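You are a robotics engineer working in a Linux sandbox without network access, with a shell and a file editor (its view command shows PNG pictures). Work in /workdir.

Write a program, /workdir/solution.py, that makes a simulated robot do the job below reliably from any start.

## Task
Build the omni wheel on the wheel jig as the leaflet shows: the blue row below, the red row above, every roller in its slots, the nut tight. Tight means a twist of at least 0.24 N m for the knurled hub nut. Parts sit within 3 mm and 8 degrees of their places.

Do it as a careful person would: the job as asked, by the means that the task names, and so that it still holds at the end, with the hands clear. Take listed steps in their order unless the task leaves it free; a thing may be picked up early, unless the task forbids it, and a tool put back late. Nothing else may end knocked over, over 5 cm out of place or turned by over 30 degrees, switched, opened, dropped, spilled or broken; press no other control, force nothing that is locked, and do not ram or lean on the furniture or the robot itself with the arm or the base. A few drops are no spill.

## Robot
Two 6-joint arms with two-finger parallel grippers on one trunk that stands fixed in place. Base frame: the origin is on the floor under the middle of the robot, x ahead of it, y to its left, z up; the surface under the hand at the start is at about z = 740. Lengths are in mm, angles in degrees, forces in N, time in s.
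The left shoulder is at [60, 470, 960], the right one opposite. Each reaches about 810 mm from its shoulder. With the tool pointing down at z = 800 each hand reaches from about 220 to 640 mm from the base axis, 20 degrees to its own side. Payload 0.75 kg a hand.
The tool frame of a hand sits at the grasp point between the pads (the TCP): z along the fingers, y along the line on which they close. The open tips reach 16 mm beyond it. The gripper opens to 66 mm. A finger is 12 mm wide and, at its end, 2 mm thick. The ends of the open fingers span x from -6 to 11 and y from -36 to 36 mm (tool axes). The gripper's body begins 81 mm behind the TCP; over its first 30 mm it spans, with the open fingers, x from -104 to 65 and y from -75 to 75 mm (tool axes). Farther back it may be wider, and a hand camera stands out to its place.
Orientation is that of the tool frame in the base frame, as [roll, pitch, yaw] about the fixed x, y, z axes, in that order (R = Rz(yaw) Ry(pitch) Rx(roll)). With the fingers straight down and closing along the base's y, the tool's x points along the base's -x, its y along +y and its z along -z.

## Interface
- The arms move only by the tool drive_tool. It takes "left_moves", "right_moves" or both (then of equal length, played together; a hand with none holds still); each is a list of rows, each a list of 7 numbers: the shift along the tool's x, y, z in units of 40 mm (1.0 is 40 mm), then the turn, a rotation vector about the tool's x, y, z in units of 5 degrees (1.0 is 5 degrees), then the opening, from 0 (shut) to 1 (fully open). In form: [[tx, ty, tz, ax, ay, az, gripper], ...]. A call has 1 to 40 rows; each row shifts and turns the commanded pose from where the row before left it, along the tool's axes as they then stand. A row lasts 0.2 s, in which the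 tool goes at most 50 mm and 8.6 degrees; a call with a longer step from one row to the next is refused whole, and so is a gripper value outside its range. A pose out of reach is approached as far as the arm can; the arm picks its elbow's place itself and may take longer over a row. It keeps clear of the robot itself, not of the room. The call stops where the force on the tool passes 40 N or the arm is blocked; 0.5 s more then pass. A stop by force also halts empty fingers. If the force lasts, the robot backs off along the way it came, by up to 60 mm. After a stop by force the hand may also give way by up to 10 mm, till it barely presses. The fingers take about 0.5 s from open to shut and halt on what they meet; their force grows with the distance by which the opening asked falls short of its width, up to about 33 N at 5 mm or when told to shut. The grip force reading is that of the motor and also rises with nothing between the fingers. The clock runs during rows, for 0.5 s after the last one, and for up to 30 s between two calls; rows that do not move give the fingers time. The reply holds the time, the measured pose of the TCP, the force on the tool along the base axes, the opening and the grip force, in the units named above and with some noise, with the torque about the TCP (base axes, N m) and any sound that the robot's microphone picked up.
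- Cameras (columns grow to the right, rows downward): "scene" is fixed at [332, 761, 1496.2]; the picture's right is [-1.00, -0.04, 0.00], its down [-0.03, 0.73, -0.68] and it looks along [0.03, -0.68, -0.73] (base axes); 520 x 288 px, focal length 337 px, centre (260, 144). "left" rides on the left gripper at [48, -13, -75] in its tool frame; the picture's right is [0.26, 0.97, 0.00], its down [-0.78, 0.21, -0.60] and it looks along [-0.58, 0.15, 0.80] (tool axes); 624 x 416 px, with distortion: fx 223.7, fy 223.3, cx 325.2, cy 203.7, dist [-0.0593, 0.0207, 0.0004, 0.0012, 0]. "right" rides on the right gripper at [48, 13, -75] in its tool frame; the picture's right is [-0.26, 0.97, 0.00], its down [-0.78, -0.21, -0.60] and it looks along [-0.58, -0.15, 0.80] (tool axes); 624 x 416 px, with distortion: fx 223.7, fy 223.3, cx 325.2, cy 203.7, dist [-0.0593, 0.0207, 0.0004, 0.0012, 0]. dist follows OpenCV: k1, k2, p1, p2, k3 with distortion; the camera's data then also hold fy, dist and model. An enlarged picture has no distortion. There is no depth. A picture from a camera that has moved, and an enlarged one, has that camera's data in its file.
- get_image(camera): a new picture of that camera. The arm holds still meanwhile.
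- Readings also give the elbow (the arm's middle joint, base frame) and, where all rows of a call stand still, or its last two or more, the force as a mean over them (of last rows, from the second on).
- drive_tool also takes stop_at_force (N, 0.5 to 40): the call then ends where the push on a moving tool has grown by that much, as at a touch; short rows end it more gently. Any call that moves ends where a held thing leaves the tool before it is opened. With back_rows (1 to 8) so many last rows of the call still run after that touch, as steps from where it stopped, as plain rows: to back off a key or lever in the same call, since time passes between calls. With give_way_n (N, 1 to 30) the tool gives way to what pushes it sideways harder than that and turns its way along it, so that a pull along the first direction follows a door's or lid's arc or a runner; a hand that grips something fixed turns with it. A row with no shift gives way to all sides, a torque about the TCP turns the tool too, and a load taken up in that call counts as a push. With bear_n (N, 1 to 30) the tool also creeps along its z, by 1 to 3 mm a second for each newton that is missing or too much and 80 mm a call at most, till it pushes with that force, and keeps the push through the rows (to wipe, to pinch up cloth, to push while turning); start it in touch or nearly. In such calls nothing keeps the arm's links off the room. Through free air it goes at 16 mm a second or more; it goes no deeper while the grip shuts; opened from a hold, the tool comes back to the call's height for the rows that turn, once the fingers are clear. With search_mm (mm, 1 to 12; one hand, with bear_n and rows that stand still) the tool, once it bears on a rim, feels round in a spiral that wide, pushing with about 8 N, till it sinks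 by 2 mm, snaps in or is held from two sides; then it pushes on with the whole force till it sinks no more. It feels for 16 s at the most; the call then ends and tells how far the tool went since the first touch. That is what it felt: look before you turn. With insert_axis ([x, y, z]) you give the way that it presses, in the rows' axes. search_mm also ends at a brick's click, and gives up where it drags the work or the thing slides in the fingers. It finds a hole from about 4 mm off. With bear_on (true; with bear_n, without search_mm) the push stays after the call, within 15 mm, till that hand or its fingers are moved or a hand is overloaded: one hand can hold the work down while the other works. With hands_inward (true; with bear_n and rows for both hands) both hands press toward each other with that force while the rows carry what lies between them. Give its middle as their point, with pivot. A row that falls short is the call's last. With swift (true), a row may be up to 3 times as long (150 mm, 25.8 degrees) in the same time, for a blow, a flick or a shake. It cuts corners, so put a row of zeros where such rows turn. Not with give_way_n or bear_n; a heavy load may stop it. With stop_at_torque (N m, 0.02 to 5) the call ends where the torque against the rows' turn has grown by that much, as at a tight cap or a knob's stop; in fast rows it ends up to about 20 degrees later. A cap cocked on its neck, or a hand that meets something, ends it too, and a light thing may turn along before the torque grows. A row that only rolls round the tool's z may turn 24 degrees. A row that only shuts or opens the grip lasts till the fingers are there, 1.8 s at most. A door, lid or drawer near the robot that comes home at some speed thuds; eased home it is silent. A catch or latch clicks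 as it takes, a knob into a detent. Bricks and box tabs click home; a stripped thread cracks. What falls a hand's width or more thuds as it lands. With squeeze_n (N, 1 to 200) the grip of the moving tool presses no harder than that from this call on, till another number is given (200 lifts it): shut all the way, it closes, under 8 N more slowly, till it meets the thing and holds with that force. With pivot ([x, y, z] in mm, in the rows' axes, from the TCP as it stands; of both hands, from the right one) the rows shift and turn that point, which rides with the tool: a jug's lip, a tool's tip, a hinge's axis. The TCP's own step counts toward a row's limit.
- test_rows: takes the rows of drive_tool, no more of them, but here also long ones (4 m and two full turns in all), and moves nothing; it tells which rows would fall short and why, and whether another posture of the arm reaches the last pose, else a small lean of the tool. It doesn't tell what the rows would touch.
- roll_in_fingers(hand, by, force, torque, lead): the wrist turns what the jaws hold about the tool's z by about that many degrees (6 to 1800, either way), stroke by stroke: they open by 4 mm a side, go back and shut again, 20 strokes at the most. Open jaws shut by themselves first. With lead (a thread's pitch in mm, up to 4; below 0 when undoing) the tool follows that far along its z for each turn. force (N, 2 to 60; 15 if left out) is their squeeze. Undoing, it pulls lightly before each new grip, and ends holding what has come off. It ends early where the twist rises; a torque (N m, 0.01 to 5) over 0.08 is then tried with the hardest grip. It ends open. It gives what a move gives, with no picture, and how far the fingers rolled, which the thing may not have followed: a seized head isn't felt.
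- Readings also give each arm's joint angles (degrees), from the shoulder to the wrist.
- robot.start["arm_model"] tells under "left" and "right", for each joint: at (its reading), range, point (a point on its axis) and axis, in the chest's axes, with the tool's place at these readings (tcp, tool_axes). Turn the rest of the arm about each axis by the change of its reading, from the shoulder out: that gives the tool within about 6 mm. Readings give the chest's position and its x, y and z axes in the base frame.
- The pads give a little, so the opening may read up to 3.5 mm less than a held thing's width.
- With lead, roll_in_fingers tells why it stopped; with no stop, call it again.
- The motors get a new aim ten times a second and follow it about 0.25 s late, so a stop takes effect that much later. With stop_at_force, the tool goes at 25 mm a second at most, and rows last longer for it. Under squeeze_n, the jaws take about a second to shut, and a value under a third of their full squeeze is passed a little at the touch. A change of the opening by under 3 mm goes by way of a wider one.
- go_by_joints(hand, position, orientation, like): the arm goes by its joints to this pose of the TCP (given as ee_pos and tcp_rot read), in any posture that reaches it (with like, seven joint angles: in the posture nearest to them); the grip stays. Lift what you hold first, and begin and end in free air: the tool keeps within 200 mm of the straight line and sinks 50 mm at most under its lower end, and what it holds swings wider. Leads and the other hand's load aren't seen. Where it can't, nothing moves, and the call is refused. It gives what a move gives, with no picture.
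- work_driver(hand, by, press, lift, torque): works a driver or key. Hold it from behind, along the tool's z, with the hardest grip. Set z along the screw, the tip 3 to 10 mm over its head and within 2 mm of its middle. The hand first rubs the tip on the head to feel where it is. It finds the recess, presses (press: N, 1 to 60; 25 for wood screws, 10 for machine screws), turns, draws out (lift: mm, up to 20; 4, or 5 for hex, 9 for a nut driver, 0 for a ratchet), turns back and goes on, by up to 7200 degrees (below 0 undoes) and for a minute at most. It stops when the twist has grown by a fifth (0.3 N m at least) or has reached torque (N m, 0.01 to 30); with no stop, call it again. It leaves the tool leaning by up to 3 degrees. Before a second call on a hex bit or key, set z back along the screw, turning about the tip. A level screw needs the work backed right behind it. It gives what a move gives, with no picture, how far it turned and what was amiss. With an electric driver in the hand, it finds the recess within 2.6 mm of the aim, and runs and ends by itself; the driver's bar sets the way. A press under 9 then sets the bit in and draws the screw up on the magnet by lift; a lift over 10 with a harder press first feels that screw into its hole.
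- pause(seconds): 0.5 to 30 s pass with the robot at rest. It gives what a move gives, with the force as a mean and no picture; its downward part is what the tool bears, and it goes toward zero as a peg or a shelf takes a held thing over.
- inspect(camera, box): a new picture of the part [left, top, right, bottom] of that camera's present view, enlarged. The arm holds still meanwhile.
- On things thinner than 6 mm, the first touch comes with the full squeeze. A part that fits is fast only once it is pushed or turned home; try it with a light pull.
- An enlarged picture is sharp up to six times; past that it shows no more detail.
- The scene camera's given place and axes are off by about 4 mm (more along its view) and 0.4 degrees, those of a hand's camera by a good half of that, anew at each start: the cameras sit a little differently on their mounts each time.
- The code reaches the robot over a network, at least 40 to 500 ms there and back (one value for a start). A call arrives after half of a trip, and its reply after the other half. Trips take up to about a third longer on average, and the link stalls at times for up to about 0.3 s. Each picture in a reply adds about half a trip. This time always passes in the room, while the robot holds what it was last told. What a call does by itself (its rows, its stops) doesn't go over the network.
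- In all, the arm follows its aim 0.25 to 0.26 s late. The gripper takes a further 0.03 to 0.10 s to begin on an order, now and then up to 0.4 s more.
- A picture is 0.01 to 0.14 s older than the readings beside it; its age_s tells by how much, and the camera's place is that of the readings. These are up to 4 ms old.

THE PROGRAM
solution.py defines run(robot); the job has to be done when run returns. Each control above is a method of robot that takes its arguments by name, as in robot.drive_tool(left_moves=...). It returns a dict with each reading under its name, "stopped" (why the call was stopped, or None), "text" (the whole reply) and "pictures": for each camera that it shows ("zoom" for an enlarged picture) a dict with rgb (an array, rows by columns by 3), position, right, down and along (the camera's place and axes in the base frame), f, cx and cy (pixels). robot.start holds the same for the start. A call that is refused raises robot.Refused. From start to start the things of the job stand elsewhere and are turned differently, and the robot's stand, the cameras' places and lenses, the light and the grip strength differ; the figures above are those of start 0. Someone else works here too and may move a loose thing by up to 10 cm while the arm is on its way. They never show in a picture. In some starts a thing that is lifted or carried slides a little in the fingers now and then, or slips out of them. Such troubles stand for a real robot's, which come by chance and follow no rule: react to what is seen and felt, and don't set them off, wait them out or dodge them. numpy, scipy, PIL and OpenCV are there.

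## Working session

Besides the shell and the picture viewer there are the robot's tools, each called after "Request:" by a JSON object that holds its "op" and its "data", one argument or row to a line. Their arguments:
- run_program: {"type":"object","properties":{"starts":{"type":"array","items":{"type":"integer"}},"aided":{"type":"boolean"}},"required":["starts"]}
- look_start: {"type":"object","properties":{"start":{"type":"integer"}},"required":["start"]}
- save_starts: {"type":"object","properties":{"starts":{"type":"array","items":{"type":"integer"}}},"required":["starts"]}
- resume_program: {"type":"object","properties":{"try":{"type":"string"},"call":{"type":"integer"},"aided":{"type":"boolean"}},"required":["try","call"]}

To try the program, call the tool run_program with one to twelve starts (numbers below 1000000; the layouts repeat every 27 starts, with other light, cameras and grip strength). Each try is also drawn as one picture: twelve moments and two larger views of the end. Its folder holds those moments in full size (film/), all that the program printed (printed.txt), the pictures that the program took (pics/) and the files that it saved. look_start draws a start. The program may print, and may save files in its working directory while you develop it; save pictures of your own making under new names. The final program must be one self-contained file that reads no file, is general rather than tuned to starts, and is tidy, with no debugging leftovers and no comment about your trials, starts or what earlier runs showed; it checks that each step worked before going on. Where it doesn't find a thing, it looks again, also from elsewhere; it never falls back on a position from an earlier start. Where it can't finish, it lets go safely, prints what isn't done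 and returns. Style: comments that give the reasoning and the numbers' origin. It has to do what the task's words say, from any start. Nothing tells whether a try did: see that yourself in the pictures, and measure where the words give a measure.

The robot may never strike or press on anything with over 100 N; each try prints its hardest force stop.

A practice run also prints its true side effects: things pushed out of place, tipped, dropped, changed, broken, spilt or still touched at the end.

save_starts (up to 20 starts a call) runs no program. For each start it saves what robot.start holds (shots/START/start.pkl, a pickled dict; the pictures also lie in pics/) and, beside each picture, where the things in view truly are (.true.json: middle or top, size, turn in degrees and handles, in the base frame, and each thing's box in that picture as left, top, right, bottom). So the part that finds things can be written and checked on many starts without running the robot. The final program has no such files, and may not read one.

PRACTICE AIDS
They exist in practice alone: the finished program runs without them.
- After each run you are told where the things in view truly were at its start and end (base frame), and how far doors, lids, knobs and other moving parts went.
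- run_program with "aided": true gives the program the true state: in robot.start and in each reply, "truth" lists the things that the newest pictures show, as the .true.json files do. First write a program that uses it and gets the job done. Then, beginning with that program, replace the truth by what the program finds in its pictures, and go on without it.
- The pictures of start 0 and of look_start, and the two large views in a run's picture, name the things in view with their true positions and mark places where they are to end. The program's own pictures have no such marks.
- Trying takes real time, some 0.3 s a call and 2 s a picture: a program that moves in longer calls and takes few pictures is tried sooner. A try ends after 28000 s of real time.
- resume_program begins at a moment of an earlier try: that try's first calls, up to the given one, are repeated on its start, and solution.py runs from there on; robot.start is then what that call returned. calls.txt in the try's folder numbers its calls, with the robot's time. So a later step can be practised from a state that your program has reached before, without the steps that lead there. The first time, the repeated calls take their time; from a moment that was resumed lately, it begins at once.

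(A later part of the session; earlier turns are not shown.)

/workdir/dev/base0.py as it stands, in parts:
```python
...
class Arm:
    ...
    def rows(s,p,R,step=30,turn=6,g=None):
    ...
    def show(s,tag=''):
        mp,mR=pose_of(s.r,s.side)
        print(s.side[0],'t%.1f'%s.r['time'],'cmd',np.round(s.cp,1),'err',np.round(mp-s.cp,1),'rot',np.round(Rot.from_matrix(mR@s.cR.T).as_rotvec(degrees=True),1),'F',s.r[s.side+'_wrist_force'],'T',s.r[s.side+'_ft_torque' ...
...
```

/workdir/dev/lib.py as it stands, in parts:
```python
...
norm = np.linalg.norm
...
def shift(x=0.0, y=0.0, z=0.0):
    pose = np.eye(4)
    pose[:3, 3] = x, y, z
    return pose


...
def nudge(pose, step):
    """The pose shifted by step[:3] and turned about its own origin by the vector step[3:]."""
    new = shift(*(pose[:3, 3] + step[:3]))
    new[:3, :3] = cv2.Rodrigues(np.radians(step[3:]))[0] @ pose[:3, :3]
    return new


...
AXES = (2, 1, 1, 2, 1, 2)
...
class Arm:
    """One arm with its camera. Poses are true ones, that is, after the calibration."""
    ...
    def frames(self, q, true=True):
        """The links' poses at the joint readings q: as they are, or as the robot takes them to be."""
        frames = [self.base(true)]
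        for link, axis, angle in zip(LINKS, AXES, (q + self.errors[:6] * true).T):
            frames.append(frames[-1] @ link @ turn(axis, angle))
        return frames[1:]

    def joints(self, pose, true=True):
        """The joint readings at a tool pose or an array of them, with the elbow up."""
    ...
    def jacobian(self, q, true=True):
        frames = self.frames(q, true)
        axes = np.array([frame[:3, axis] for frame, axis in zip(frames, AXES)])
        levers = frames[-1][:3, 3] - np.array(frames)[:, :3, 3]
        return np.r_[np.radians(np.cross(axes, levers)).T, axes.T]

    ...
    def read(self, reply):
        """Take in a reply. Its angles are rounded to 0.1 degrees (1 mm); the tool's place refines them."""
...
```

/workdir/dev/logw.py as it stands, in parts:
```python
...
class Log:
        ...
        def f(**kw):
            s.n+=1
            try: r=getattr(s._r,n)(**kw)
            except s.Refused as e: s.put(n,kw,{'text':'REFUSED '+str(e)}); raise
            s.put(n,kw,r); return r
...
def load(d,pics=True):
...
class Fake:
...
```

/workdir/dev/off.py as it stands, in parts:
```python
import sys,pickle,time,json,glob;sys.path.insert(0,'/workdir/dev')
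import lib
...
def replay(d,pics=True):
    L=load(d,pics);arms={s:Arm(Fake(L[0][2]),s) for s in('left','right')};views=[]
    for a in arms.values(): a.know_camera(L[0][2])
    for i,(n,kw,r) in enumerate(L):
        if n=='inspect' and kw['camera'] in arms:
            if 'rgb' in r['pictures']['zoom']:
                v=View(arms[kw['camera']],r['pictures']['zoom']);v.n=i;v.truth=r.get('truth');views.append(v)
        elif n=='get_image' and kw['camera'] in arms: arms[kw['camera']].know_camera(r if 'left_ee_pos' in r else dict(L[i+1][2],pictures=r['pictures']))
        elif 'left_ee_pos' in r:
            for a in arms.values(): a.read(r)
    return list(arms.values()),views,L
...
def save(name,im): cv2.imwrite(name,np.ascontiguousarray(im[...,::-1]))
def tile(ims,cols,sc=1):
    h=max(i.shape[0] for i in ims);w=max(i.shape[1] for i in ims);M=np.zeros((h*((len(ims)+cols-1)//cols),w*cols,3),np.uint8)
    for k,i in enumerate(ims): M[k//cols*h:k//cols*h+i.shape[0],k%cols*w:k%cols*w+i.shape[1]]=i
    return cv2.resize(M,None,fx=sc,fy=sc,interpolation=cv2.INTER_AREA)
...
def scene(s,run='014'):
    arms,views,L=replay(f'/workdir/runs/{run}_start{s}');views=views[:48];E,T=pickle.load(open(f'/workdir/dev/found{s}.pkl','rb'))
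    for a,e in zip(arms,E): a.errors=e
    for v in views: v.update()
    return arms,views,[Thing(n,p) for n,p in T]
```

```bash
cd /workdir && grep -v "^found" runs/015_start14/notes.txt | head -8; grep -v "^found" runs/015_start0/notes.txt | awk '/STATE 1 /{p=1} /STATE 4 /{p=0} p||!/^  at/' | cut -c1-150 | head -170
```

```text
#### STATE 0 call 106
#### STATE 1 call 106
== plan 106 hub [344.9 225.9 776.0] left 0.00 22 True [0.3 0.3]
saw 108 hub [-0.1 0.0 -0.1 -0.0 0.5 0.7] 0.53
saw 110 hub [1.0 -3.0 0.0 0.0 0.0 0.0] 0.00
Traceback (most recent call last):
  File "solution.py", line 1238, in run
    job.mount(name,seat())
#### STATE 0 call 106
== clear 106 [619.6 -42.2 751.0] right 18.60 34.60
saw 109 roller [0.3 -0.3 0.5 0.0 0.0 0.8] 0.60
saw 111 roller [-0.6 0.1 0.6 -0.2 -0.0 -0.5] 0.60
closing [0.4 0.2 1.6 0.9 -0.1 0.0]
closed [-0.3 -0.5 0.0 0.5 0.2 0.4] 33.50 19.30
in hand 123 [-0.1 0.8 -0.2 -1.3 -0.2 1.4] 0.72 [2.4 0.8 10.8] 33.50
goal cost 0.05
in hand 127 [-0.0 0.1 -0.0 -0.3 0.0 -0.2] 0.71 [2.4 0.9 10.8] 33.50
releasing [-0.2 -0.0 1.2 0.3 -0.0 0.1]
saw 136 roller [0.4 0.1 0.9 0.0 -0.1 -0.0] 0.64
== clear 136 [533.5 -36.4 750.9] left 24.73 22.20
saw 141 roller [-0.3 0.2 0.3 0.1 0.3 0.9] 0.46
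saw 143 roller [0.0 -0.2 0.7 0.1 0.1 -0.5] 0.52
closing [0.2 -0.1 -1.2 -0.5 -0.2 0.3]
closed [1.4 -0.9 -1.2 -0.8 -0.7 -0.1] 20.30 19.60
in hand 154 [1.9 0.6 0.4 -0.1 -0.5 0.2] 0.59 [1.9 0.6 12.3] 20.30
goal cost 1.13
in hand 158 [0.2 -0.0 -0.2 0.0 0.8 -0.0] 0.53 [2.0 0.6 12.1] 20.30
releasing [0.4 0.3 1.5 -0.2 -0.3 0.2]
saw 171 roller [-1.3 2.5 1.1 -0.0 0.1 0.3] 0.60
#### STATE 1 call 171
== plan 171 hub [303.9 283.5 775.9] left 1.15 22 True [15.0 14.9]
saw 174 hub [-0.2 0.1 -0.2 -0.1 0.0 0.8] 0.61
saw 176 hub [-0.0 0.0 -0.1 0.1 -0.1 -0.4] 0.58
  at 36.64 [0.4 0.6 0.2 -0.3 0.0 -0.2] [-0.4 1.0 3.5]
  at 10 [0.5 -0.3 -0.9 -0.2 0.1 -0.1] [0.8 0.0 3.8]
  at 5 [0.4 -0.4 0.0 -0.2 0.1 0.2] [1.3 -0.8 3.9]
  at 2 [-1.1 0.2 0.5 -0.2 0.1 0.1] [2.2 -0.3 4.0]
  at 0 [-1.4 0.2 -0.7 -0.2 0.2 -0.0] [0.1 -0.1 3.9]
closing [-0.6 -0.1 -0.9 -0.3 -0.0 -0.1]
closed [-0.7 0.2 -1.5 -0.3 -0.2 -0.0] 21.90 18.30
in hand 186 [-0.1 0.6 -0.5 -0.4 -0.1 -0.7] 0.52 [15.5 0.6 55.9] 21.90
goal cost 0.82
in hand 191 [0.2 0.2 -0.0 -0.0 0.1 0.4] 0.62 [15.6 0.8 55.9] 21.90
  at 20 [0.8 0.7 1.0 0.0 -0.2 -0.2] [2.0 -0.9 2.4]
  at 15 [-0.7 1.5 -2.9 -0.0 0.0 0.1] [2.7 -2.4 1.6]
  at 12 [-0.7 0.7 -4.4 -0.3 -0.1 0.1] [5.1 -3.7 1.2]
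  at 6.00 [1.5 -0.8 2.1 -1.0 -0.4 0.1] [-2.4 3.1 5.4]
  at 3.00 [1.8 -1.3 5.0 -1.2 -0.5 0.1] [-10.9 9.7 7.4]
  at 0.00 [1.8 -1.4 8.0 -1.2 -0.5 0.2] [-3.3 3.9 10.3]
releasing [1.8 -1.4 8.0 -1.2 -0.5 0.2]
saw 204 hub [0.1 0.1 2.3 0.0 -0.3 -0.7] 0.53
#### STATE 2 call 204
== plan 204 blue disc [404.7 203.5 757.5] left 1.42 54 True [17.9 18.1]
saw 207 blue disc [-0.2 0.5 0.3 0.4 -0.2 -0.0] 0.56
saw 209 blue disc [-0.0 -0.2 0.2 -0.2 -0.0 0.0] 0.59
  at 13.98 [-0.1 0.7 0.5 -0.2 -0.3 0.3] [-1.4 -0.2 2.7]
  at 10 [0.3 0.2 0.6 -0.2 -0.3 0.1] [0.7 -1.7 3.3]
  at 5 [0.1 0.3 -0.1 -0.2 -0.2 -0.1] [-1.6 0.7 4.8]
  at 2 [0.4 -0.0 0.2 -0.3 -0.3 -0.1] [1.5 -2.3 2.0]
  at 0 [-0.5 1.0 -0.6 -0.0 -0.1 -0.0] [-1.2 1.6 2.6]
closing [-0.4 -0.3 -0.8 -0.4 -0.1 0.0]
closed [-0.7 0.2 -2.1 -0.3 0.0 -0.0] 53.40 20.00
in hand 220 [-0.0 0.7 -0.5 -0.0 0.1 0.0] 0.55 [5.1 0.7 17.4] 53.40
goal cost 0.94
in hand 224 [0.1 -0.1 -0.1 0.2 0.0 0.0] 0.59 [5.1 0.6 17.3] 53.40
  at 75.00 [0.1 0.6 0.0 0.1 -0.3 -0.2] [0.6 -0.5 2.4]
  at 70.00 [0.5 0.6 0.5 0.1 -0.5 -0.2] [1.4 -1.2 1.9]
  at 67.00 [0.1 1.7 -3.0 0.5 0.1 0.3] [-5.9 5.2 1.5]
  at 60.00 [0.2 0.9 0.7 0.2 -0.1 0.2] [3.3 -1.9 2.2]
  at 54.00 [-0.6 -0.2 1.7 0.1 0.1 -0.4] [-0.6 1.1 1.7]
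  at 48.00 [-0.6 0.2 1.7 -0.1 -0.2 -0.0] [-3.2 2.4 1.4]
  at 40.00 [0.2 -0.3 2.4 -0.1 -0.2 0.1] [-2.4 2.1 2.9]
  at 32.00 [0.2 0.0 2.9 -0.2 -0.4 0.0] [2.3 -1.4 2.1]
  at 24.00 [0.6 -0.0 3.4 -0.3 -0.4 0.2] [1.4 -0.4 3.5]
  at 16.00 [0.2 -0.1 2.2 -0.2 -0.3 0.0] [0.2 0.1 2.8]
  at 8.00 [-0.3 0.4 3.1 -0.3 -0.4 0.1] [0.4 -0.9 2.8]
  at 0.00 [-0.5 0.7 2.3 -0.1 -0.2 0.0] [-7.4 6.2 3.0]
releasing [-0.5 0.7 2.3 -0.1 -0.2 0.0]
saw 244 blue disc [-0.8 0.3 2.0 -0.0 -0.3 0.2] 0.67
#### STATE 3 call 244
== plan 244 roller [290.4 -79.9 751.9] left 6.51 34.60 True [20.0 30.0]
saw 247 roller [-0.1 0.7 0.0 -0.0 0.0 0.3] 0.60
saw 249 roller [0.1 0.1 0.1 0.0 -0.1 -0.2] 0.51
  at 22.86 [1.0 -1.7 4.1 -0.5 -0.1 0.2] [1.2 -2.1 3.8]
  at 10 [-1.2 0.5 1.4 0.1 0.4 -0.0] [-0.6 2.4 2.9]
  at 5 [-1.7 1.6 -2.5 0.4 0.5 -0.3] [-3.4 7.0 3.7]
  at 2 [0.2 -0.3 -0.1 0.1 -0.0 -0.2] [-2.1 4.5 1.6]
  at 0 [1.3 -0.9 2.0 -0.2 -0.1 0.3] [-0.9 1.5 2.8]
closing [0.0 0.6 -0.0 0.3 0.1 -0.0]
closed [-0.0 0.5 -0.2 0.3 0.1 0.2] 33.60 16.90
in hand 260 [0.8 0.4 -0.2 -1.8 -0.0 -0.9] 0.69 [4.1 0.4 12.2] 33.60
goal cost 6.24
in hand 263 [0.1 -0.0 -0.1 0.1 -0.0 -0.0] 0.67 [4.2 0.4 12.1] 33.60
saw 264 blue disc [-0.6 0.1 0.0 0.1 0.2 0.1] 0.40
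  at 12 [-0.5 -0.4 -0.5 0.3 -0.1 -0.3] [-12.3 10.3 1.0]
  at 7 [0.2 -0.8 2.1 0.2 -0.2 0.0] [-7.0 7.1 2.8]
  at 4 [1.9 -1.4 2.9 -0.0 -0.7 0.2] [1.4 -1.9 2.9]
  at 1.50 [0.2 -0.1 0.9 0.3 -0.5 -0.2] [-7.8 6.8 1.9]
  at 0 [-0.1 0.2 -0.3 0.4 -0.2 -0.0] [-8.5 6.9 3.7]
releasing [-0.1 0.2 -0.3 0.4 -0.2 -0.0]
saw 276 roller [0.3 0.4 2.1 0.0 -0.9 -2.3] 0.37
#### STATE 4 call 276
== plan 276 roller [527.4 -190.4 759.3] right 16.74 34.60 False [5.1 0.3]
saw 281 roller [1.2 0.7 0.2 -0.0 -0.0 -0.6] 0.67
saw 283 roller [-0.2 -0.1 0.2 -0.1 -0.2 0.1] 0.62
closing [-0.3 0.0 0.3 0.4 0.1 0.0]
closed [0.5 0.6 -1.3 0.6 -0.2 -0.0] 33.70 19.60
in hand 294 [0.8 0.9 -0.5 0.2 -0.0 3.1] 0.72 [4.3 0.9 10.5] 33.70
goal cost 0.00
in hand 298 [0.0 0.1 -0.1 -0.7 -0.0 -0.4] 0.72 [4.3 0.9 10.4] 33.70
releasing [-0.4 -0.2 0.9 0.4 -0.4 -0.1]
saw 311 roller [-1.1 1.8 0.9 -0.1 0.2 2.0] 0.59
== plan 311 roller [288.9 -78.2 751.9] left 10.64 34.60 True [15.0 26.9]
saw 317 roller [0.2 0.4 0.1 0.1 -0.2 0.2] 0.74
saw 319 roller [-0.1 0.0 0.1 0.1 -0.3 0.1] 0.62
closing [0.2 -0.5 0.0 -0.1 0.1 -0.2]
closed [0.8 0.1 -0.3 0.1 -0.1 -0.1] 33.60 17.40
in hand 331 [0.8 0.4 -0.3 -1.8 0.0 -0.4] 0.57 [3.6 0.4 11.8] 33.60
goal cost 8.76
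in hand 334 [0.0 0.0 0.1 -0.0 -0.0 -0.2] 0.71 [3.6 0.4 11.9] 33.60
saw 335 blue disc [0.2 -0.1 -0.1 0.1 0.1 -0.3] 0.54
releasing [-0.4 0.1 1.4 -0.3 -0.0 -0.2]
saw 345 roller [0.5 -0.6 0.3 0.3 -0.2 0.8] 0.46
#### STATE 5 call 345
== plan 345 roller [618.9 -153.6 751.3] right 14.83 34.60 True [30.0 45.2]
saw 350 roller [-0.1 -0.3 0.5 -0.1 -0.1 0.1] 0.56
saw 352 roller [0.1 -0.1 0.4 0.1 0.1 -0.3] 0.47
closing [-0.2 0.1 -0.9 0.5 -0.1 0.0]
closed [-0.1 -0.1 -1.2 0.4 -0.1 -0.2] 33.70 19.80
in hand 361 [0.7 1.0 -0.7 -0.5 0.0 -0.4] 0.71 [2.8 1.0 10.8] 33.70
goal cost 14.82
in hand 365 [0.1 0.0 -0.1 0.0 0.0 -0.0] 0.65 [2.9 1.0 10.7] 33.70
saw 366 blue disc [-0.1 -1.1 -0.1 -0.0 0.1 0.5] 0.52
releasing [0.4 0.0 -2.2 0.6 0.0 -0.1]
saw 381 roller [-0.6 0.1 1.6 -0.8 -0.5 2.8] 0.47
#### STATE 6 call 381
== plan 381 roller [338.5 -186.9 750.8] right 10.21 34.60 False [0.7 0.3]
saw 383 roller [-0.0 0.2 0.3 0.1 0.0 -0.4] 0.62
saw 385 roller [-0.0 -0.3 0.5 0.0 0.0 0.1] 0.57
closing [-0.2 -0.3 -1.4 0.3 -0.3 -0.0]
closed [0.4 -0.3 -1.6 0.2 -0.5 -0.5] 33.90 16.90
in hand 396 [0.7 1.0 -0.2 -0.4 0.0 -0.0] 0.75 [3.0 1.0 10.7] 33.90
goal cost 0.00
in hand 400 [0.1 0.0 -0.2 -0.0 0.0 -0.0] 0.73 [3.1 1.0 10.5] 33.90
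releasing [0.1 0.4 1.2 0.2 -0.1 -0.4]
saw 420 roller [0.5 -0.3 1.0 -0.1 0.1 -1.4] 0.62
== plan 420 roller [290.5 -80.3 752.0] left 4.21 34.60 True [20.0 19.8]
saw 425 roller [0.2 0.8 0.0 0.1 -0.2 0.2] 0.62
saw 427 roller [0.1 0.3 -0.0 0.0 -0.1 -0.1] 0.63
closing [0.7 -0.3 1.1 -0.1 0.3 -0.2]
closed [-0.3 0.7 -1.2 0.2 0.6 -0.2] 33.70 16.90
in hand 438 [-1.2 0.3 -0.6 -0.6 -0.0 -1.1] 0.67 [0.4 0.3 11.1] 33.70
goal cost 4.59
in hand 442 [-0.0 0.0 0.1 0.3 0.0 0.2] 0.59 [0.3 0.4 11.2] 33.70
saw 443 blue disc [0.9 0.8 0.1 -0.2 -0.2 2.5] 0.49
releasing [0.4 -1.2 2.0 -0.9 0.0 -0.0]
saw 460 roller [-2.9 0.5 1.7 -0.0 -0.2 2.2] 0.12
#### STATE 7 call 460
== plan 460 roller [327.4 -125.4 750.8] right 14.60 34.60 False [0.5 0.3]
saw 464 roller [-0.1 0.1 0.4 -0.2 0.0 -0.3] 0.58
saw 466 roller [-3.0 1.0 0.0 0.0 0.0 0.0] 0.06
Traceback (most recent call last):
  File "solution.py", line 1238, in run
    job.mount(name,seat())
    ~~~~~~~~~^^^^^^^^^^^^^
  File "solution.py", line 1181, in mount
    self.pick(part, move)
    ~~~~~~~~~^^^^^^^^^^^^
  File "solution.py", line 1107, in pick
    raise Trouble(f"the {part.name} is not where it was")
<run_path>.Trouble: the roller is not where it was
```

```bash
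cd /workdir && cat > dev/show.py <<'E'
import sys;sys.path.insert(0,'/workdir/dev')
from off import *
# show.py run cols scale calls...   (call numbers as in notes.txt; offset for resumed runs via run:offset)
d,_,o=sys.argv[1].partition(':');o=int(o or 0);N=[int(x)-o for x in sys.argv[4:]];L=load('/workdir/runs/'+d,N);ims=[]
for n in N:
    im=L[n][2]['pictures']['zoom']['rgb'];cv2.putText(im,str(n+o),(5,30),0,1,(0,255,0),2);ims.append(im)
save('/tmp/m1.png',tile(ims,int(sys.argv[2]),float(sys.argv[3])))
E
rm -f /tmp/m1.png; python3 dev/show.py 015_start0 3 0.6 276 345 381 442 443 460; grep -A7 "saw 443" runs/015_start0/notes.txt
```

```text
saw 443 blue disc [0.9 0.8 0.1 -0.2 -0.2 2.5] 0.49
  at 12 [0.7 1.0 -5.5 -0.1 0.2 -0.5] [5.2 -4.0 0.8]
  at 7 [0.5 1.3 -2.1 -0.1 0.2 0.1] [7.9 -4.9 1.2]
  at 4 [-0.2 0.4 -1.1 -0.4 0.3 0.1] [6.1 -4.9 0.7]
  at 1.50 [0.6 -0.1 1.2 -0.5 0.1 0.2] [4.0 -3.5 1.0]
  at 0 [0.8 -0.2 2.6 -0.6 -0.0 0.2] [-2.3 1.3 1.4]
releasing [0.4 -1.2 2.0 -0.9 0.0 -0.0]
saw 460 roller [-2.9 0.5 1.7 -0.0 -0.2 2.2] 0.12
```

View /tmp/m1.png

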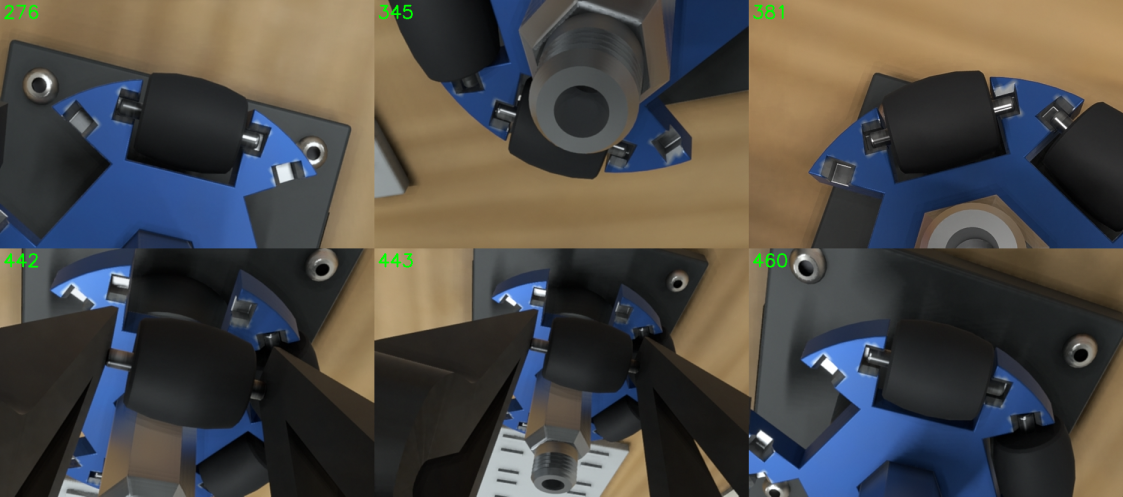

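```bash
cd /workdir && cat >> dev/off.py <<'E'
def aims(d):
    """per drive call: n, side, aim, q, time, rows"""
    L=load(d,False);A={s:Arm(Fake(L[0][2]),s) for s in('left','right')};out=[]
    for i,(n,kw,r) in enumerate(L):
        if n=='go_by_joints':
            a=A[kw['hand']];a.command=shift(*kw['position']);a.command[:3,:3]=Rotation.from_euler('xyz',kw['orientation'],degrees=True).as_matrix()
        if n=='drive_tool' and 'time' in r:
            s='left' if 'left_moves' in kw else 'right';a=A[s];a.read(r)
            if a.command is None: continue
            for row in kw[s+'_moves']: a.command=a.command@nudge(np.eye(4),np.array(row[:6])*[40,40,40,5,5,5])
            out.append((i,s,a.joints(a.command,False),a.q,r['time'],len(kw[s+'_moves']),a.jacobian(a.q),r))
            if r['stopped']: a.command=a.pose
    return out
E
cat > /tmp/a.py <<'E'
import sys;sys.path.insert(0,'/workdir/dev')
from off import *
O=aims('runs/015_start0')
for p,(i,s,aim,q,t,n,J,r) in zip(O,O[1:]):
    if 221<=i<=240 or 439<=i<=457:
        print(i,n,'%.1f'%(t-p[4]),'daim',(aim-p[2])[:5],'dq',(q-p[3])[:5],'aim-q',(aim-q)[:5],'dz/dq',J[2,[1,2,4]].round(1))
E
python3 /tmp/a.py
```

```text
221 40 8.7 daim [  2.48   3.72 -24.97 -14.27   3.76] dq [  2.26   2.53 -24.09 -14.21   3.84] aim-q [ 0.22 -1.24 -1.18 -0.16  0.08] dz/dq [-9.6 -5.6 -0.6]
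222 33 7.2 daim [  1.88   9.69 -20.05 -11.53   3.17] dq [  1.93   9.55 -20.65 -11.39   3.34] aim-q [ 0.18 -1.11 -0.58 -0.3  -0.1 ] dz/dq [-10.8  -6.2  -1. ]
223 6 1.8 daim [-0.    1.69  3.17 -0.23 -4.08] dq [ 0.01  1.03  3.   -0.6  -4.21] aim-q [ 0.16 -0.45 -0.41  0.06  0.04] dz/dq [-10.8  -6.2  -1. ]
225 3 1.2 daim [-0.07  0.26  0.95  0.79 -1.38] dq [ 0.06  0.27  1.02  0.49 -1.36] aim-q [ 0.02 -0.46 -0.48  0.36  0.02] dz/dq [-10.8  -6.2  -1. ]
226 2 0.9 daim [-0.    0.29  0.45 -0.19 -0.82] dq [-0.02  0.28  0.36  0.09 -0.73] aim-q [ 0.04 -0.45 -0.38  0.08 -0.07] dz/dq [-10.8  -6.2  -1. ]
227 2 1.0 daim [-0.    0.22  0.26 -0.23 -0.44] dq [ 0.02  0.61  0.    0.11 -0.  ] aim-q [ 0.02 -0.84 -0.12 -0.25 -0.51] dz/dq [-10.8  -6.1  -1. ]
228 1 0.8 daim [-0.    0.03 -0.   -0.37 -0.25] dq [-0.03 -0.02  0.06 -0.21 -0.64] aim-q [ 0.04 -0.79 -0.18 -0.41 -0.11] dz/dq [-10.8  -6.2  -1. ]
229 1 0.7 daim [ 0.   -0.02  0.   -0.13  0.24] dq [ 0.02  0.04  0.01 -0.49 -0.01] aim-q [ 0.02 -0.85 -0.19 -0.06  0.13] dz/dq [-10.8  -6.2  -1. ]
230 1 0.8 daim [ 0.   -0.03 -0.    0.19  0.23] dq [-0.01  0.    0.08 -0.    0.18] aim-q [ 0.03 -0.88 -0.26  0.14  0.18] dz/dq [-10.8  -6.2  -1. ]
231 1 0.7 daim [-0.   -0.01  0.    0.21 -0.01] dq [-0.01  0.01 -0.03  0.5   0.07] aim-q [ 0.04 -0.9  -0.23 -0.15  0.1 ] dz/dq [-10.8  -6.2  -1. ]
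232 3 1.2 daim [-0.    0.14  0.57 -0.21 -0.88] dq [ 0.01  0.05  0.44  0.   -0.54] aim-q [ 0.02 -0.8  -0.1  -0.36 -0.24] dz/dq [-10.8  -6.1  -1. ]
233 3 1.1 daim [-0.    0.46  0.45 -0.29 -0.96] dq [ 0.    0.4   0.24 -0.5  -0.55] aim-q [ 0.02 -0.74  0.11 -0.15 -0.64] dz/dq [-10.8  -6.1  -1. ]
234 3 1.2 daim [-0.    0.4   0.41  0.01 -0.85] dq [-0.    0.07  1.12  0.   -1.52] aim-q [ 0.02 -0.41 -0.6  -0.14  0.02] dz/dq [-10.8  -6.1  -1. ]
235 3 1.2 daim [-0.    0.57  0.49 -0.05 -1.12] dq [-0.01  0.73  0.02 -0.   -0.76] aim-q [ 0.03 -0.57 -0.12 -0.19 -0.35] dz/dq [-10.8  -6.1  -1. ]
236 3 1.2 daim [-0.    0.59  0.43 -0.06 -0.98] dq [-0.01  0.36  0.84 -0.   -1.38] aim-q [ 0.03 -0.33 -0.53 -0.24  0.05] dz/dq [-10.8  -6.1  -1. ]
237 3 1.1 daim [-0.    0.63  0.37 -0.1  -0.98] dq [ 0.02  0.58  0.4  -0.09 -1.09] aim-q [ 0.01 -0.28 -0.56 -0.24  0.16] dz/dq [-10.8  -6.1  -1. ]
238 3 1.2 daim [-0.    0.66  0.31 -0.13 -0.91] dq [-0.02  0.83  0.19 -0.1  -0.83] aim-q [ 0.02 -0.45 -0.44 -0.27  0.08] dz/dq [-10.8  -6.   -1. ]
239 3 1.1 daim [-0.    0.69  0.26 -0.09 -0.91] dq [-0.    0.34  0.8  -0.1  -1.28] aim-q [ 0.03 -0.1  -0.99 -0.26  0.45] dz/dq [-10.8  -6.   -1. ]
240 3 1.2 daim [-0.    0.73  0.2  -0.1  -0.97] dq [ 0.02  0.89 -0.01 -0.1  -0.61] aim-q [ 0.01 -0.26 -0.77 -0.26  0.08] dz/dq [-10.8  -6.   -1. ]
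439 40 8.7 daim [ 26.97   2.34 -22.42  -6.19  30.87] dq [ 26.73  -0.11 -21.61  -6.02  30.49] aim-q [ 0.09 -0.3  -1.32 -0.55  0.8 ] dz/dq [-10.5  -5.9  -0.7]
440 7 2.0 daim [ 2.35  4.48 -1.84 -0.48  2.7 ] dq [ 2.51  4.84 -2.8  -0.7   3.58] aim-q [-0.07 -0.66 -0.36 -0.34 -0.09] dz/dq [-10.3  -5.5  -0.3]
441 5 1.5 daim [-0.01  1.45  2.25 -0.17 -3.61] dq [-0.01  1.17  2.32 -0.   -3.77] aim-q [-0.06 -0.37 -0.43 -0.51  0.07] dz/dq [-10.3  -5.5  -0.3]
444 4 1.6 daim [-0.14 -0.69  2.97 -0.2  -3.09] dq [ 0.01  0.08  2.62 -0.49 -3.07] aim-q [-0.21 -1.14 -0.08 -0.21  0.05] dz/dq [-10.3  -5.4  -0.3]
445 2 0.9 daim [-0.   -0.06  0.26 -0.33 -0.31] dq [-0.   -0.01  0.33 -0.   -0.36] aim-q [-0.21 -1.18 -0.15 -0.54  0.1 ] dz/dq [-10.3  -5.4  -0.3]
446 2 1.0 daim [-0.    0.08  0.14 -0.34 -0.33] dq [-0.02  0.01  0.43 -0.3  -0.58] aim-q [-0.19 -1.11 -0.43 -0.57  0.34] dz/dq [-10.3  -5.4  -0.4]
447 1 0.7 daim [-0.    0.11  0.11 -0.08 -0.34] dq [ 0.    0.02  0.01  0.   -0.3 ] aim-q [-0.19 -1.03 -0.33 -0.65  0.3 ] dz/dq [-10.3  -5.4  -0.4]
448 1 0.8 daim [-0.    0.21  0.07 -0.08 -0.13] dq [-0.01 -0.01  0.05 -0.   -0.14] aim-q [-0.18 -0.8  -0.32 -0.73  0.3 ] dz/dq [-10.3  -5.4  -0.4]
449 1 0.7 daim [-0.   -0.   -0.   -0.05  0.18] dq [ 0.02 -0.04  0.03 -0.29  0.04] aim-q [-0.2  -0.77 -0.34 -0.49  0.44] dz/dq [-10.3  -5.4  -0.4]
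450 1 0.8 daim [ 0.   -0.01 -0.    0.14  0.14] dq [-0.01  0.05 -0.01 -0.    0.17] aim-q [-0.19 -0.83 -0.34 -0.35  0.41] dz/dq [-10.3  -5.4  -0.4]
451 1 0.7 daim [-0.   -0.01  0.    0.16 -0.02] dq [ 0.   -0.    0.02  0.    0.12] aim-q [-0.19 -0.84 -0.35 -0.2   0.28] dz/dq [-10.3  -5.4  -0.4]
452 1 0.8 daim [ 0.   -0.   -0.    0.15 -0.13] dq [-0.01  0.04 -0.09  0.3   0.09] aim-q [-0.19 -0.88 -0.26 -0.35  0.05] dz/dq [-10.3  -5.4  -0.4]
453 1 0.7 daim [-0.    0.01  0.   -0.07 -0.14] dq [ 0.01  0.01 -0.    0.   -0.01] aim-q [-0.2  -0.88 -0.26 -0.42 -0.09] dz/dq [-10.3  -5.4  -0.4]
454 1 0.8 daim [-0.    0.01 -0.   -0.1  -0.14] dq [-0.    0.01 -0.04 -0.    0.  ] aim-q [-0.2  -0.88 -0.22 -0.52 -0.23] dz/dq [-10.3  -5.4  -0.4]
455 1 0.8 daim [ 0.    0.01  0.   -0.1  -0.1 ] dq [-0.    0.01 -0.    0.   -0.01] aim-q [-0.2  -0.89 -0.22 -0.62 -0.33] dz/dq [-10.3  -5.4  -0.4]
456 1 0.7 daim [-0.    0.01 -0.   -0.1  -0.1 ] dq [-0.02 -0.03  0.12 -0.31 -0.56] aim-q [-0.18 -0.85 -0.35 -0.41  0.13] dz/dq [-10.3  -5.5  -0.4]
457 3 1.2 daim [0. 0. 0. 0. 0.] dq [ 0.02  0.    0.09  0.   -0.31] aim-q [-0.2  -0.85 -0.43 -0.41  0.45] dz/dq [-10.3  -5.5  -0.4]
```

```bash
cd /workdir && cat > /tmp/a.py <<'E'
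import sys;sys.path.insert(0,'/workdir/dev')
from off import *
O=aims('runs/015_start0');a=Arm(None,'left')
def tau(q,r,s='left'):
    F=np.array(r[s+'_wrist_force']);T=np.array(r[s+'_ft_torque']);fr=a.frames(q);ax=np.array([f[:3,k] for f,k in zip(fr,AXES)])
    o=[]
    for P in (fr[4][:3,3],fr[5][:3,3]):
        o.append(-(np.cross(ax,P-np.array(fr)[:,:3,3])@F/1000+ax@T))
    return o
X=[]
for p,(i,s,aim,q,t,n,J,r) in zip(O,O[1:]):
    if s=='left':
        X.append(np.r_[aim-q,np.ravel(tau(q,r))])
    if 223<=i<=240:
        print(i,'aim-q',(aim-q)[:5],'tau',tau(q,r)[0][:5],tau(q,r)[1][:5])
X=np.array(X)
for j in range(6): print(j,np.corrcoef(X[:,[j,j+6,j+12]].T)[0,1:])
print(O[100][-1]['text'])
E
python3 /tmp/a.py
```

```text
223 aim-q [ 0.16 -0.45 -0.41  0.06  0.04] tau [-0.18  0.67  0.27 -0.09 -0.21] [-0.21  0.8   0.4  -0.13 -0.08]
225 aim-q [ 0.02 -0.46 -0.48  0.36  0.02] tau [ 0.03  1.01  0.51  0.07 -0.25] [0.01 1.31 0.8  0.13 0.04]
226 aim-q [ 0.04 -0.45 -0.38  0.08 -0.07] tau [-0.    0.64  0.43  0.05 -0.25] [-0.04  1.11  0.89  0.1   0.22]
227 aim-q [ 0.02 -0.84 -0.12 -0.25 -0.51] tau [ 0.02  1.39 -0.2   0.05 -0.14] [ 0.19 -0.01 -1.6   0.04 -1.56]
228 aim-q [ 0.04 -0.79 -0.18 -0.41 -0.11] tau [ 0.35  0.44 -0.01 -0.09 -0.23] [ 0.41  0.26 -0.19  0.03 -0.41]
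229 aim-q [ 0.02 -0.85 -0.19 -0.06  0.13] tau [ 0.43  0.55  0.26 -0.12  0.02] [ 0.48  0.55  0.26  0.02 -0.  ]
230 aim-q [ 0.03 -0.88 -0.26  0.14  0.18] tau [-0.04  0.68 -0.32  0.    0.23] [ 0.13 -0.68 -1.68 -0.04 -1.14]
231 aim-q [ 0.04 -0.9  -0.23 -0.15  0.1 ] tau [-0.23  1.   -0.09  0.05  0.14] [-0.12 -0.13 -1.22 -0.02 -1.  ]
232 aim-q [ 0.02 -0.8  -0.1  -0.36 -0.24] tau [-0.38  0.66  0.64  0.01 -0.25] [-0.51  1.5   1.48 -0.05  0.6 ]
233 aim-q [ 0.02 -0.74  0.11 -0.15 -0.64] tau [-0.21  0.81  0.18 -0.06 -0.23] [-0.21  0.69  0.06 -0.1  -0.35]
234 aim-q [ 0.02 -0.41 -0.6  -0.14  0.02] tau [ 0.2   0.85 -0.12  0.04 -0.23] [ 0.31  0.18 -0.79  0.1  -0.91]
235 aim-q [ 0.03 -0.57 -0.12 -0.19 -0.35] tau [ 0.01  1.64  0.39  0.02 -0.19] [ 0.09  1.21 -0.04  0.06 -0.63]
236 aim-q [ 0.03 -0.33 -0.53 -0.24  0.05] tau [-0.22  0.81  0.62 -0.09 -0.21] [-0.31  1.44  1.25 -0.11  0.43]
237 aim-q [ 0.01 -0.28 -0.56 -0.24  0.16] tau [-0.32  1.67  0.91 -0.06 -0.21] [-0.38  2.14  1.38 -0.08  0.26]
238 aim-q [ 0.02 -0.45 -0.44 -0.27  0.08] tau [-0.07  1.31  0.56 -0.09 -0.24] [-0.08  1.5   0.75 -0.06 -0.06]
239 aim-q [ 0.03 -0.1  -0.99 -0.26  0.45] tau [ 0.29  1.32  0.67 -0.09 -0.21] [0.29 1.66 1.01 0.04 0.12]
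240 aim-q [ 0.01 -0.26 -0.77 -0.26  0.08] tau [ 0.16  1.74 -0.36 -0.05 -0.18] [ 0.39  0.09 -2.   -0.03 -1.84]
0 [0.14 0.05]
1 [0.86 0.57]
2 [0.27 0.16]
3 [0.49 0.39]
4 [0.35 0.48]
5 [-0.13 -0.13]
time: 401.3
left_ee_pos: [509.1, 44.6, 830.7]
left_tcp_rot: [-178.0, 15.9, 123.6]
left_wrist_force: [-11.1, 9.1, -1.3]
left_ft_torque: [-0.09, -0.28, 0.0]
left_gripper_width: 21.9
left_grip_force: 18.5
left_joint angles: [41.5, 53.0, 0.0, 50.6, 6.8, 61.7, -17.7]
left_elbow: [264.2, 285.9, 1092.2]
right_ee_pos: [310.6, -470.7, 1062.2]
right_tcp_rot: [180.0, 0.5, 179.9]
right_wrist_force: [-1.6, -0.3, 0.1]
right_ft_torque: [-0.05, -0.08, 0.01]
right_gripper_width: 65.8
right_grip_force: 0.1
right_joint angles: [-0.2, -20.8, 0.0, 110.7, 0.0, 89.7, -0.1]
right_elbow: [8.4, -469.5, 1264.1]
left joints allow a turn about the tool's z of: [150.0, -190.0]
chest position: [-0.2, -0.1, 960.0]
chest axes: [[1.0, 0.0, 0.0], [0.0, 1.0, 0.0], [0.0, 0.0, 1.0]]
```

```bash
cd /workdir && cat > /tmp/a.py <<'E'
import sys;sys.path.insert(0,'/workdir/dev')
from off import *
O=aims('runs/015_start0');a=Arm(None,'left')
def tau(q,r,s='left'):
    F=np.array(r[s+'_wrist_force']);T=np.array(r[s+'_ft_torque']);fr=a.frames(q);ax=np.array([f[:3,k] for f,k in zip(fr,AXES)])
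    return -(np.cross(ax,fr[4][:3,3]-np.array(fr)[:,:3,3])@F/1000+ax@T)
kp=np.array([2.4,2.4,1.9,.7,.7,.7])
for p,(i,s,aim,q,t,n,J,r) in zip(O,O[1:]):
    if s=='left' and (58<=i<=80 or 241<=i<=275):
        res=q+tau(q,r)/kp-aim
        print(i,n,'daim',(aim-p[2]).round(1),'res',res,'tau',tau(q,r)[3:])
E
python3 /tmp/a.py
```

```text
58 14 daim [  3.1   5.7   9.9  -0.1 -15.2  72.9] res [ 0.1   0.37  0.58 -0.09 -0.12  0.16] tau [-0.01 -0.25  0.  ]
62 34 daim [ -20.1   50.5  -48.5   20.    15.9 -116.9] res [ 0.04  0.94  0.2  -0.36 -0.06  0.21] tau [ 0.09  0.25 -0.01]
66 19 daim [ 11.7 -21.6  14.9 -19.5 -27.5 -48.9] res [-0.33  0.52  0.72  0.03 -0.22  0.08] tau [-0.08 -0.25 -0.02]
70 24 daim [  7.3  14.8  -7.8 -29.7   8.  119.5] res [ 0.09  0.87  0.31  0.41  0.36 -0.4 ] tau [ 0.03  0.24 -0.01]
74 22 daim [-34.2 -13.3  -1.2  43.8  17.9  59.4] res [ 0.14  0.47  0.82 -0.2  -0.07 -0.26] tau [0.06 0.25 0.03]
78 15 daim [ 18.   11.7   7.7 -27.4   3.7 -45.2] res [-0.17  0.83  0.3   0.1   0.11  0.06] tau [-0.11  0.21 -0.02]
241 3 daim [0. 0. 0. 0. 0. 0.] res [ 0.01  1.09  0.37 -0.03  0.13 -0.2 ] tau [-0.06  0.15 -0.04]
242 15 daim [ 0.  -6.7 -4.6  1.   9.9 -1.7] res [ 0.    0.99  0.55 -0.   -0.11  0.18] tau [ 0.    0.25 -0.  ]
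243 7 daim [ 0.3 -3.7  1.9 -0.   2.3  0.2] res [-0.06  1.08  1.37 -0.   -0.47 -0.05] tau [-0.01  0.22 -0.  ]
245 40 daim [ -20.8   -5.1   19.1   -5.1  -14.6 -156.1] res [-0.09  1.21  0.64  0.36 -0.44 -0.19] tau [-0.07 -0.19 -0.07]
246 5 daim [ -1.5   0.2   1.2  -0.3  -0.9 -11.8] res [ 0.07  0.86  0.71  0.13 -0.71 -0.2 ] tau [-0.08 -0.22 -0.07]
248 17 daim [-1.1  9.2 -4.7 -0.3 -4.4 -0.6] res [ 0.27  1.1   0.13  0.14 -0.39 -0.09] tau [-0.05 -0.24 -0.05]
250 3 daim [0. 0. 0. 0. 0. 0.] res [ 0.26  1.37 -0.28  0.55  0.43 -0.25] tau [0.1  0.23 0.05]
251 3 daim [-0.   0.8  0.1 -0.9 -0.4  1. ] res [ 0.12  1.    0.9   0.44 -0.55 -0.64] tau [-0.1  -0.23 -0.08]
252 1 daim [-0.  -0.1 -0.   0.1  0.5  0. ] res [-0.    0.85  0.91  0.2  -0.62 -0.23] tau [-0.08  0.07 -0.07]
253 5 daim [-0.   1.5  0.1 -0.1 -1.4  0.2] res [ 0.04  0.93  0.57 -0.15 -0.58 -0.15] tau [-0.1  -0.22 -0.09]
254 2 daim [-0.   0.7 -0.   0.1 -0.9  0.1] res [ 0.11  1.33  0.23 -0.2  -0.16  0.31] tau [ 0.01 -0.19  0.02]
255 2 daim [-0.   0.2 -0.   0.1 -0.7 -0.1] res [ 0.08  0.94 -0.09  0.06 -0.12  0.41] tau [ 0.06 -0.23  0.06]
256 1 daim [-0.   0.2 -0.  -0.1 -0.1 -0.1] res [ 0.14  1.02  0.36  0.31 -0.39 -0.09] tau [ 0.05 -0.24  0.03]
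257 1 daim [-0.  -0.  -0.  -0.2  0.4  0.3] res [ 0.01  1.43 -0.01  0.24  0.32 -0.18] tau [-0.06  0.2  -0.04]
258 3 daim [0. 0. 0. 0. 0. 0.] res [ 0.05  1.17  0.5   0.48 -0.49 -0.39] tau [ 0.03 -0.26  0.03]
259 8 daim [ 0.1 -4.5  0.   1.   2.7 -1.2] res [-0.05  1.18  0.13  0.    0.02  0.37] tau [0.07 0.21 0.05]
261 37 daim [ 24.6   8.  -25.1  -8.   18.4  24.4] res [ 0.16  1.14  0.13  0.11  0.5  -0.04] tau [-0.1   0.23 -0.05]
262 6 daim [-0.   2.4  1.8 -0.7 -3.2  1.5] res [-0.11  1.35 -0.04  0.22  0.35 -0.32] tau [-0.1   0.14 -0.05]
265 3 daim [-0.   0.5  0.1 -0.1 -0.7  0.2] res [-0.14  1.56 -0.66  0.21  0.77 -0.32] tau [-0.13  0.03 -0.06]
266 2 daim [-0.   0.3  0.2  0.1 -0.6 -0. ] res [-0.35  1.75 -0.53  0.39  0.65 -0.37] tau [ 0.04 -0.19  0.02]
267 2 daim [-0.   0.4  0.1  0.1 -0.3  0.1] res [ 0.04  1.26  0.18  0.1  -0.24 -0.39] tau [-0.11 -0.25 -0.06]
268 1 daim [ 0.  -0.1 -0.   0.1  0.6 -0.1] res [-0.17  0.97  0.81  0.17 -0.26  0.09] tau [0.08 0.27 0.02]
269 1 daim [ 0.   0.1 -0.  -0.1 -0.6  0.3] res [-0.36  1.32 -0.02  0.34  0.48 -0.18] tau [0.03 0.24 0.01]
270 1 daim [-0.   0.   0.  -0.  -0.2 -0. ] res [-0.07  1.43  0.16  0.31  0.11 -0.16] tau [-0.01 -0.11 -0.04]
271 1 daim [-0.   0.1  0.1 -0.  -0.1 -0.1] res [-0.18  1.32 -0.14  0.33  0.16 -0.04] tau [-0.02 -0.16 -0.02]
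272 1 daim [-0.   0.2  0.  -0.1 -0.2 -0.1] res [-0.04  1.81  0.01  0.17  0.25 -0.16] tau [-0.12 -0.2  -0.08]
273 3 daim [0. 0. 0. 0. 0. 0.] res [-0.11  1.44 -0.02  0.42 -0.06 -0.22] tau [ 0.06 -0.25  0.02]
274 7 daim [ 0.  -3.2 -1.5  0.5  3.3 -1.2] res [-0.26  1.32  0.08 -0.03  0.22  0.39] tau [0.05 0.24 0.05]
275 10 daim [ 1.  -4.4  3.7 -0.2  1.3  0.8] res [-0.08  0.92  0.7  -0.25 -0.46  0.07] tau [-0.09  0.18 -0.02]
```

```bash
cd /workdir && cat > /tmp/a.py <<'E'
import sys;sys.path.insert(0,'/workdir/dev')
from off import *
O=aims('runs/015_start0');a=Arm(None,'left');L=load('runs/015_start0',False)
def tau(q,r,s):
    F=np.array(r[s+'_wrist_force']);T=np.array(r[s+'_ft_torque']);fr=a.frames(q);ax=np.array([f[:3,k] for f,k in zip(fr,AXES)])
    return -(np.cross(ax,fr[4][:3,3]-np.array(fr)[:,:3,3])@F/1000+ax@T)
kp=np.array([2.4,2.4,1.9,.7,.7,.7]);R=[o[3]+tau(o[3],o[7],o[1])/kp-o[2] for o in O];S={}
for k in range(1,len(O)):
    i,s,aim,q,t,n,J,r=O[k];rows=np.array(L[i][1][s+'_moves'])
    if 'squeeze_n' in L[i][1] and i<300: print(i,np.abs(rows[:,:6]).max(),'dres',(R[k]-R[k-1])[3:],'dpos',(J@(q-O[k-1][3]))[:3],'%.1f'%(t-O[k-1][4]))
    d=norm(rows[:,:3].sum(0))*40
    S.setdefault((min(n,4),0 if d<.01 else .5 if d<.5 else 1 if d<1 else 2 if d<2 else 9),[]).append((R[k]-R[k-1])[3:])
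for k in sorted(S): print(k,len(S[k]),np.std(S[k],0))
print(np.std(R,0))
E
python3 /tmp/a.py
```

```text
112 0.0 dres [ 0.39 -0.74 -0.2 ] dpos [ 0.58 -1.11 -0.26] 1.5
121 0.0 dres [ 0.9   0.07 -0.93] dpos [-0.67 -0.67 -1.61] 1.9
133 0.0 dres [0.1  0.49 0.03] dpos [-0.01  0.1   0.  ] 2.2
144 0.0 dres [ 0.09 -0.75 -0.09] dpos [ 0.4   0.   -0.31] 1.4
152 0.0 dres [-0.33 -1.48  0.53] dpos [ 1.29 -0.79  0.01] 1.7
168 0.0 dres [-0.63 -0.62  0.49] dpos [-2.02  0.   -1.36] 1.3
177 0.0 dres [ 0.34 -0.25 -0.3 ] dpos [-0.01 -0.88 -0.37] 1.4
184 0.0 dres [ 0.1  -0.27  0.08] dpos [-0.11  0.32 -0.6 ] 1.8
201 0.0 dres [ 0.02 -0.07 -0.01] dpos [ 0.15  0.24 -5.39] 1.2
210 0.0 dres [-0.1   0.   -0.03] dpos [ 0.02  0.12 -0.19] 1.2
218 0.0 dres [0.08 0.55 0.13] dpos [-0.22  0.5  -1.27] 1.6
241 0.0 dres [-0.23  0.47  0.07] dpos [-1.1  -0.19 -2.39] 1.4
250 0.0 dres [ 0.42  0.82 -0.16] dpos [ 1.12 -1.06  0.57] 1.4
258 0.0 dres [ 0.24 -0.81 -0.2 ] dpos [-0.03 -0.17 -0.19] 1.6
273 0.0 dres [ 0.25 -0.32 -0.05] dpos [ 0.67 -0.56  0.12] 1.2
284 0.0 dres [ 0.04  0.42 -0.01] dpos [ 0.05 -0.07 -1.04] 1.4
292 0.0 dres [-0.05 -0.11 -0.07] dpos [ 0.76  0.58 -1.67] 1.7
(1, 0.5) 2 [0.21 0.57 0.07]
(1, 1) 31 [0.25 0.35 0.24]
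(1, 2) 40 [0.27 0.37 0.35]
(1, 9) 16 [0.19 0.28 0.24]
(2, 2) 4 [0.23 0.1  0.07]
(2, 9) 40 [0.26 0.4  0.29]
(3, 0) 30 [0.29 0.54 0.33]
(3, 9) 29 [0.19 0.52 0.28]
(4, 9) 137 [0.28 0.45 0.36]
[0.17 0.36 0.48 0.26 0.35 0.31]
```

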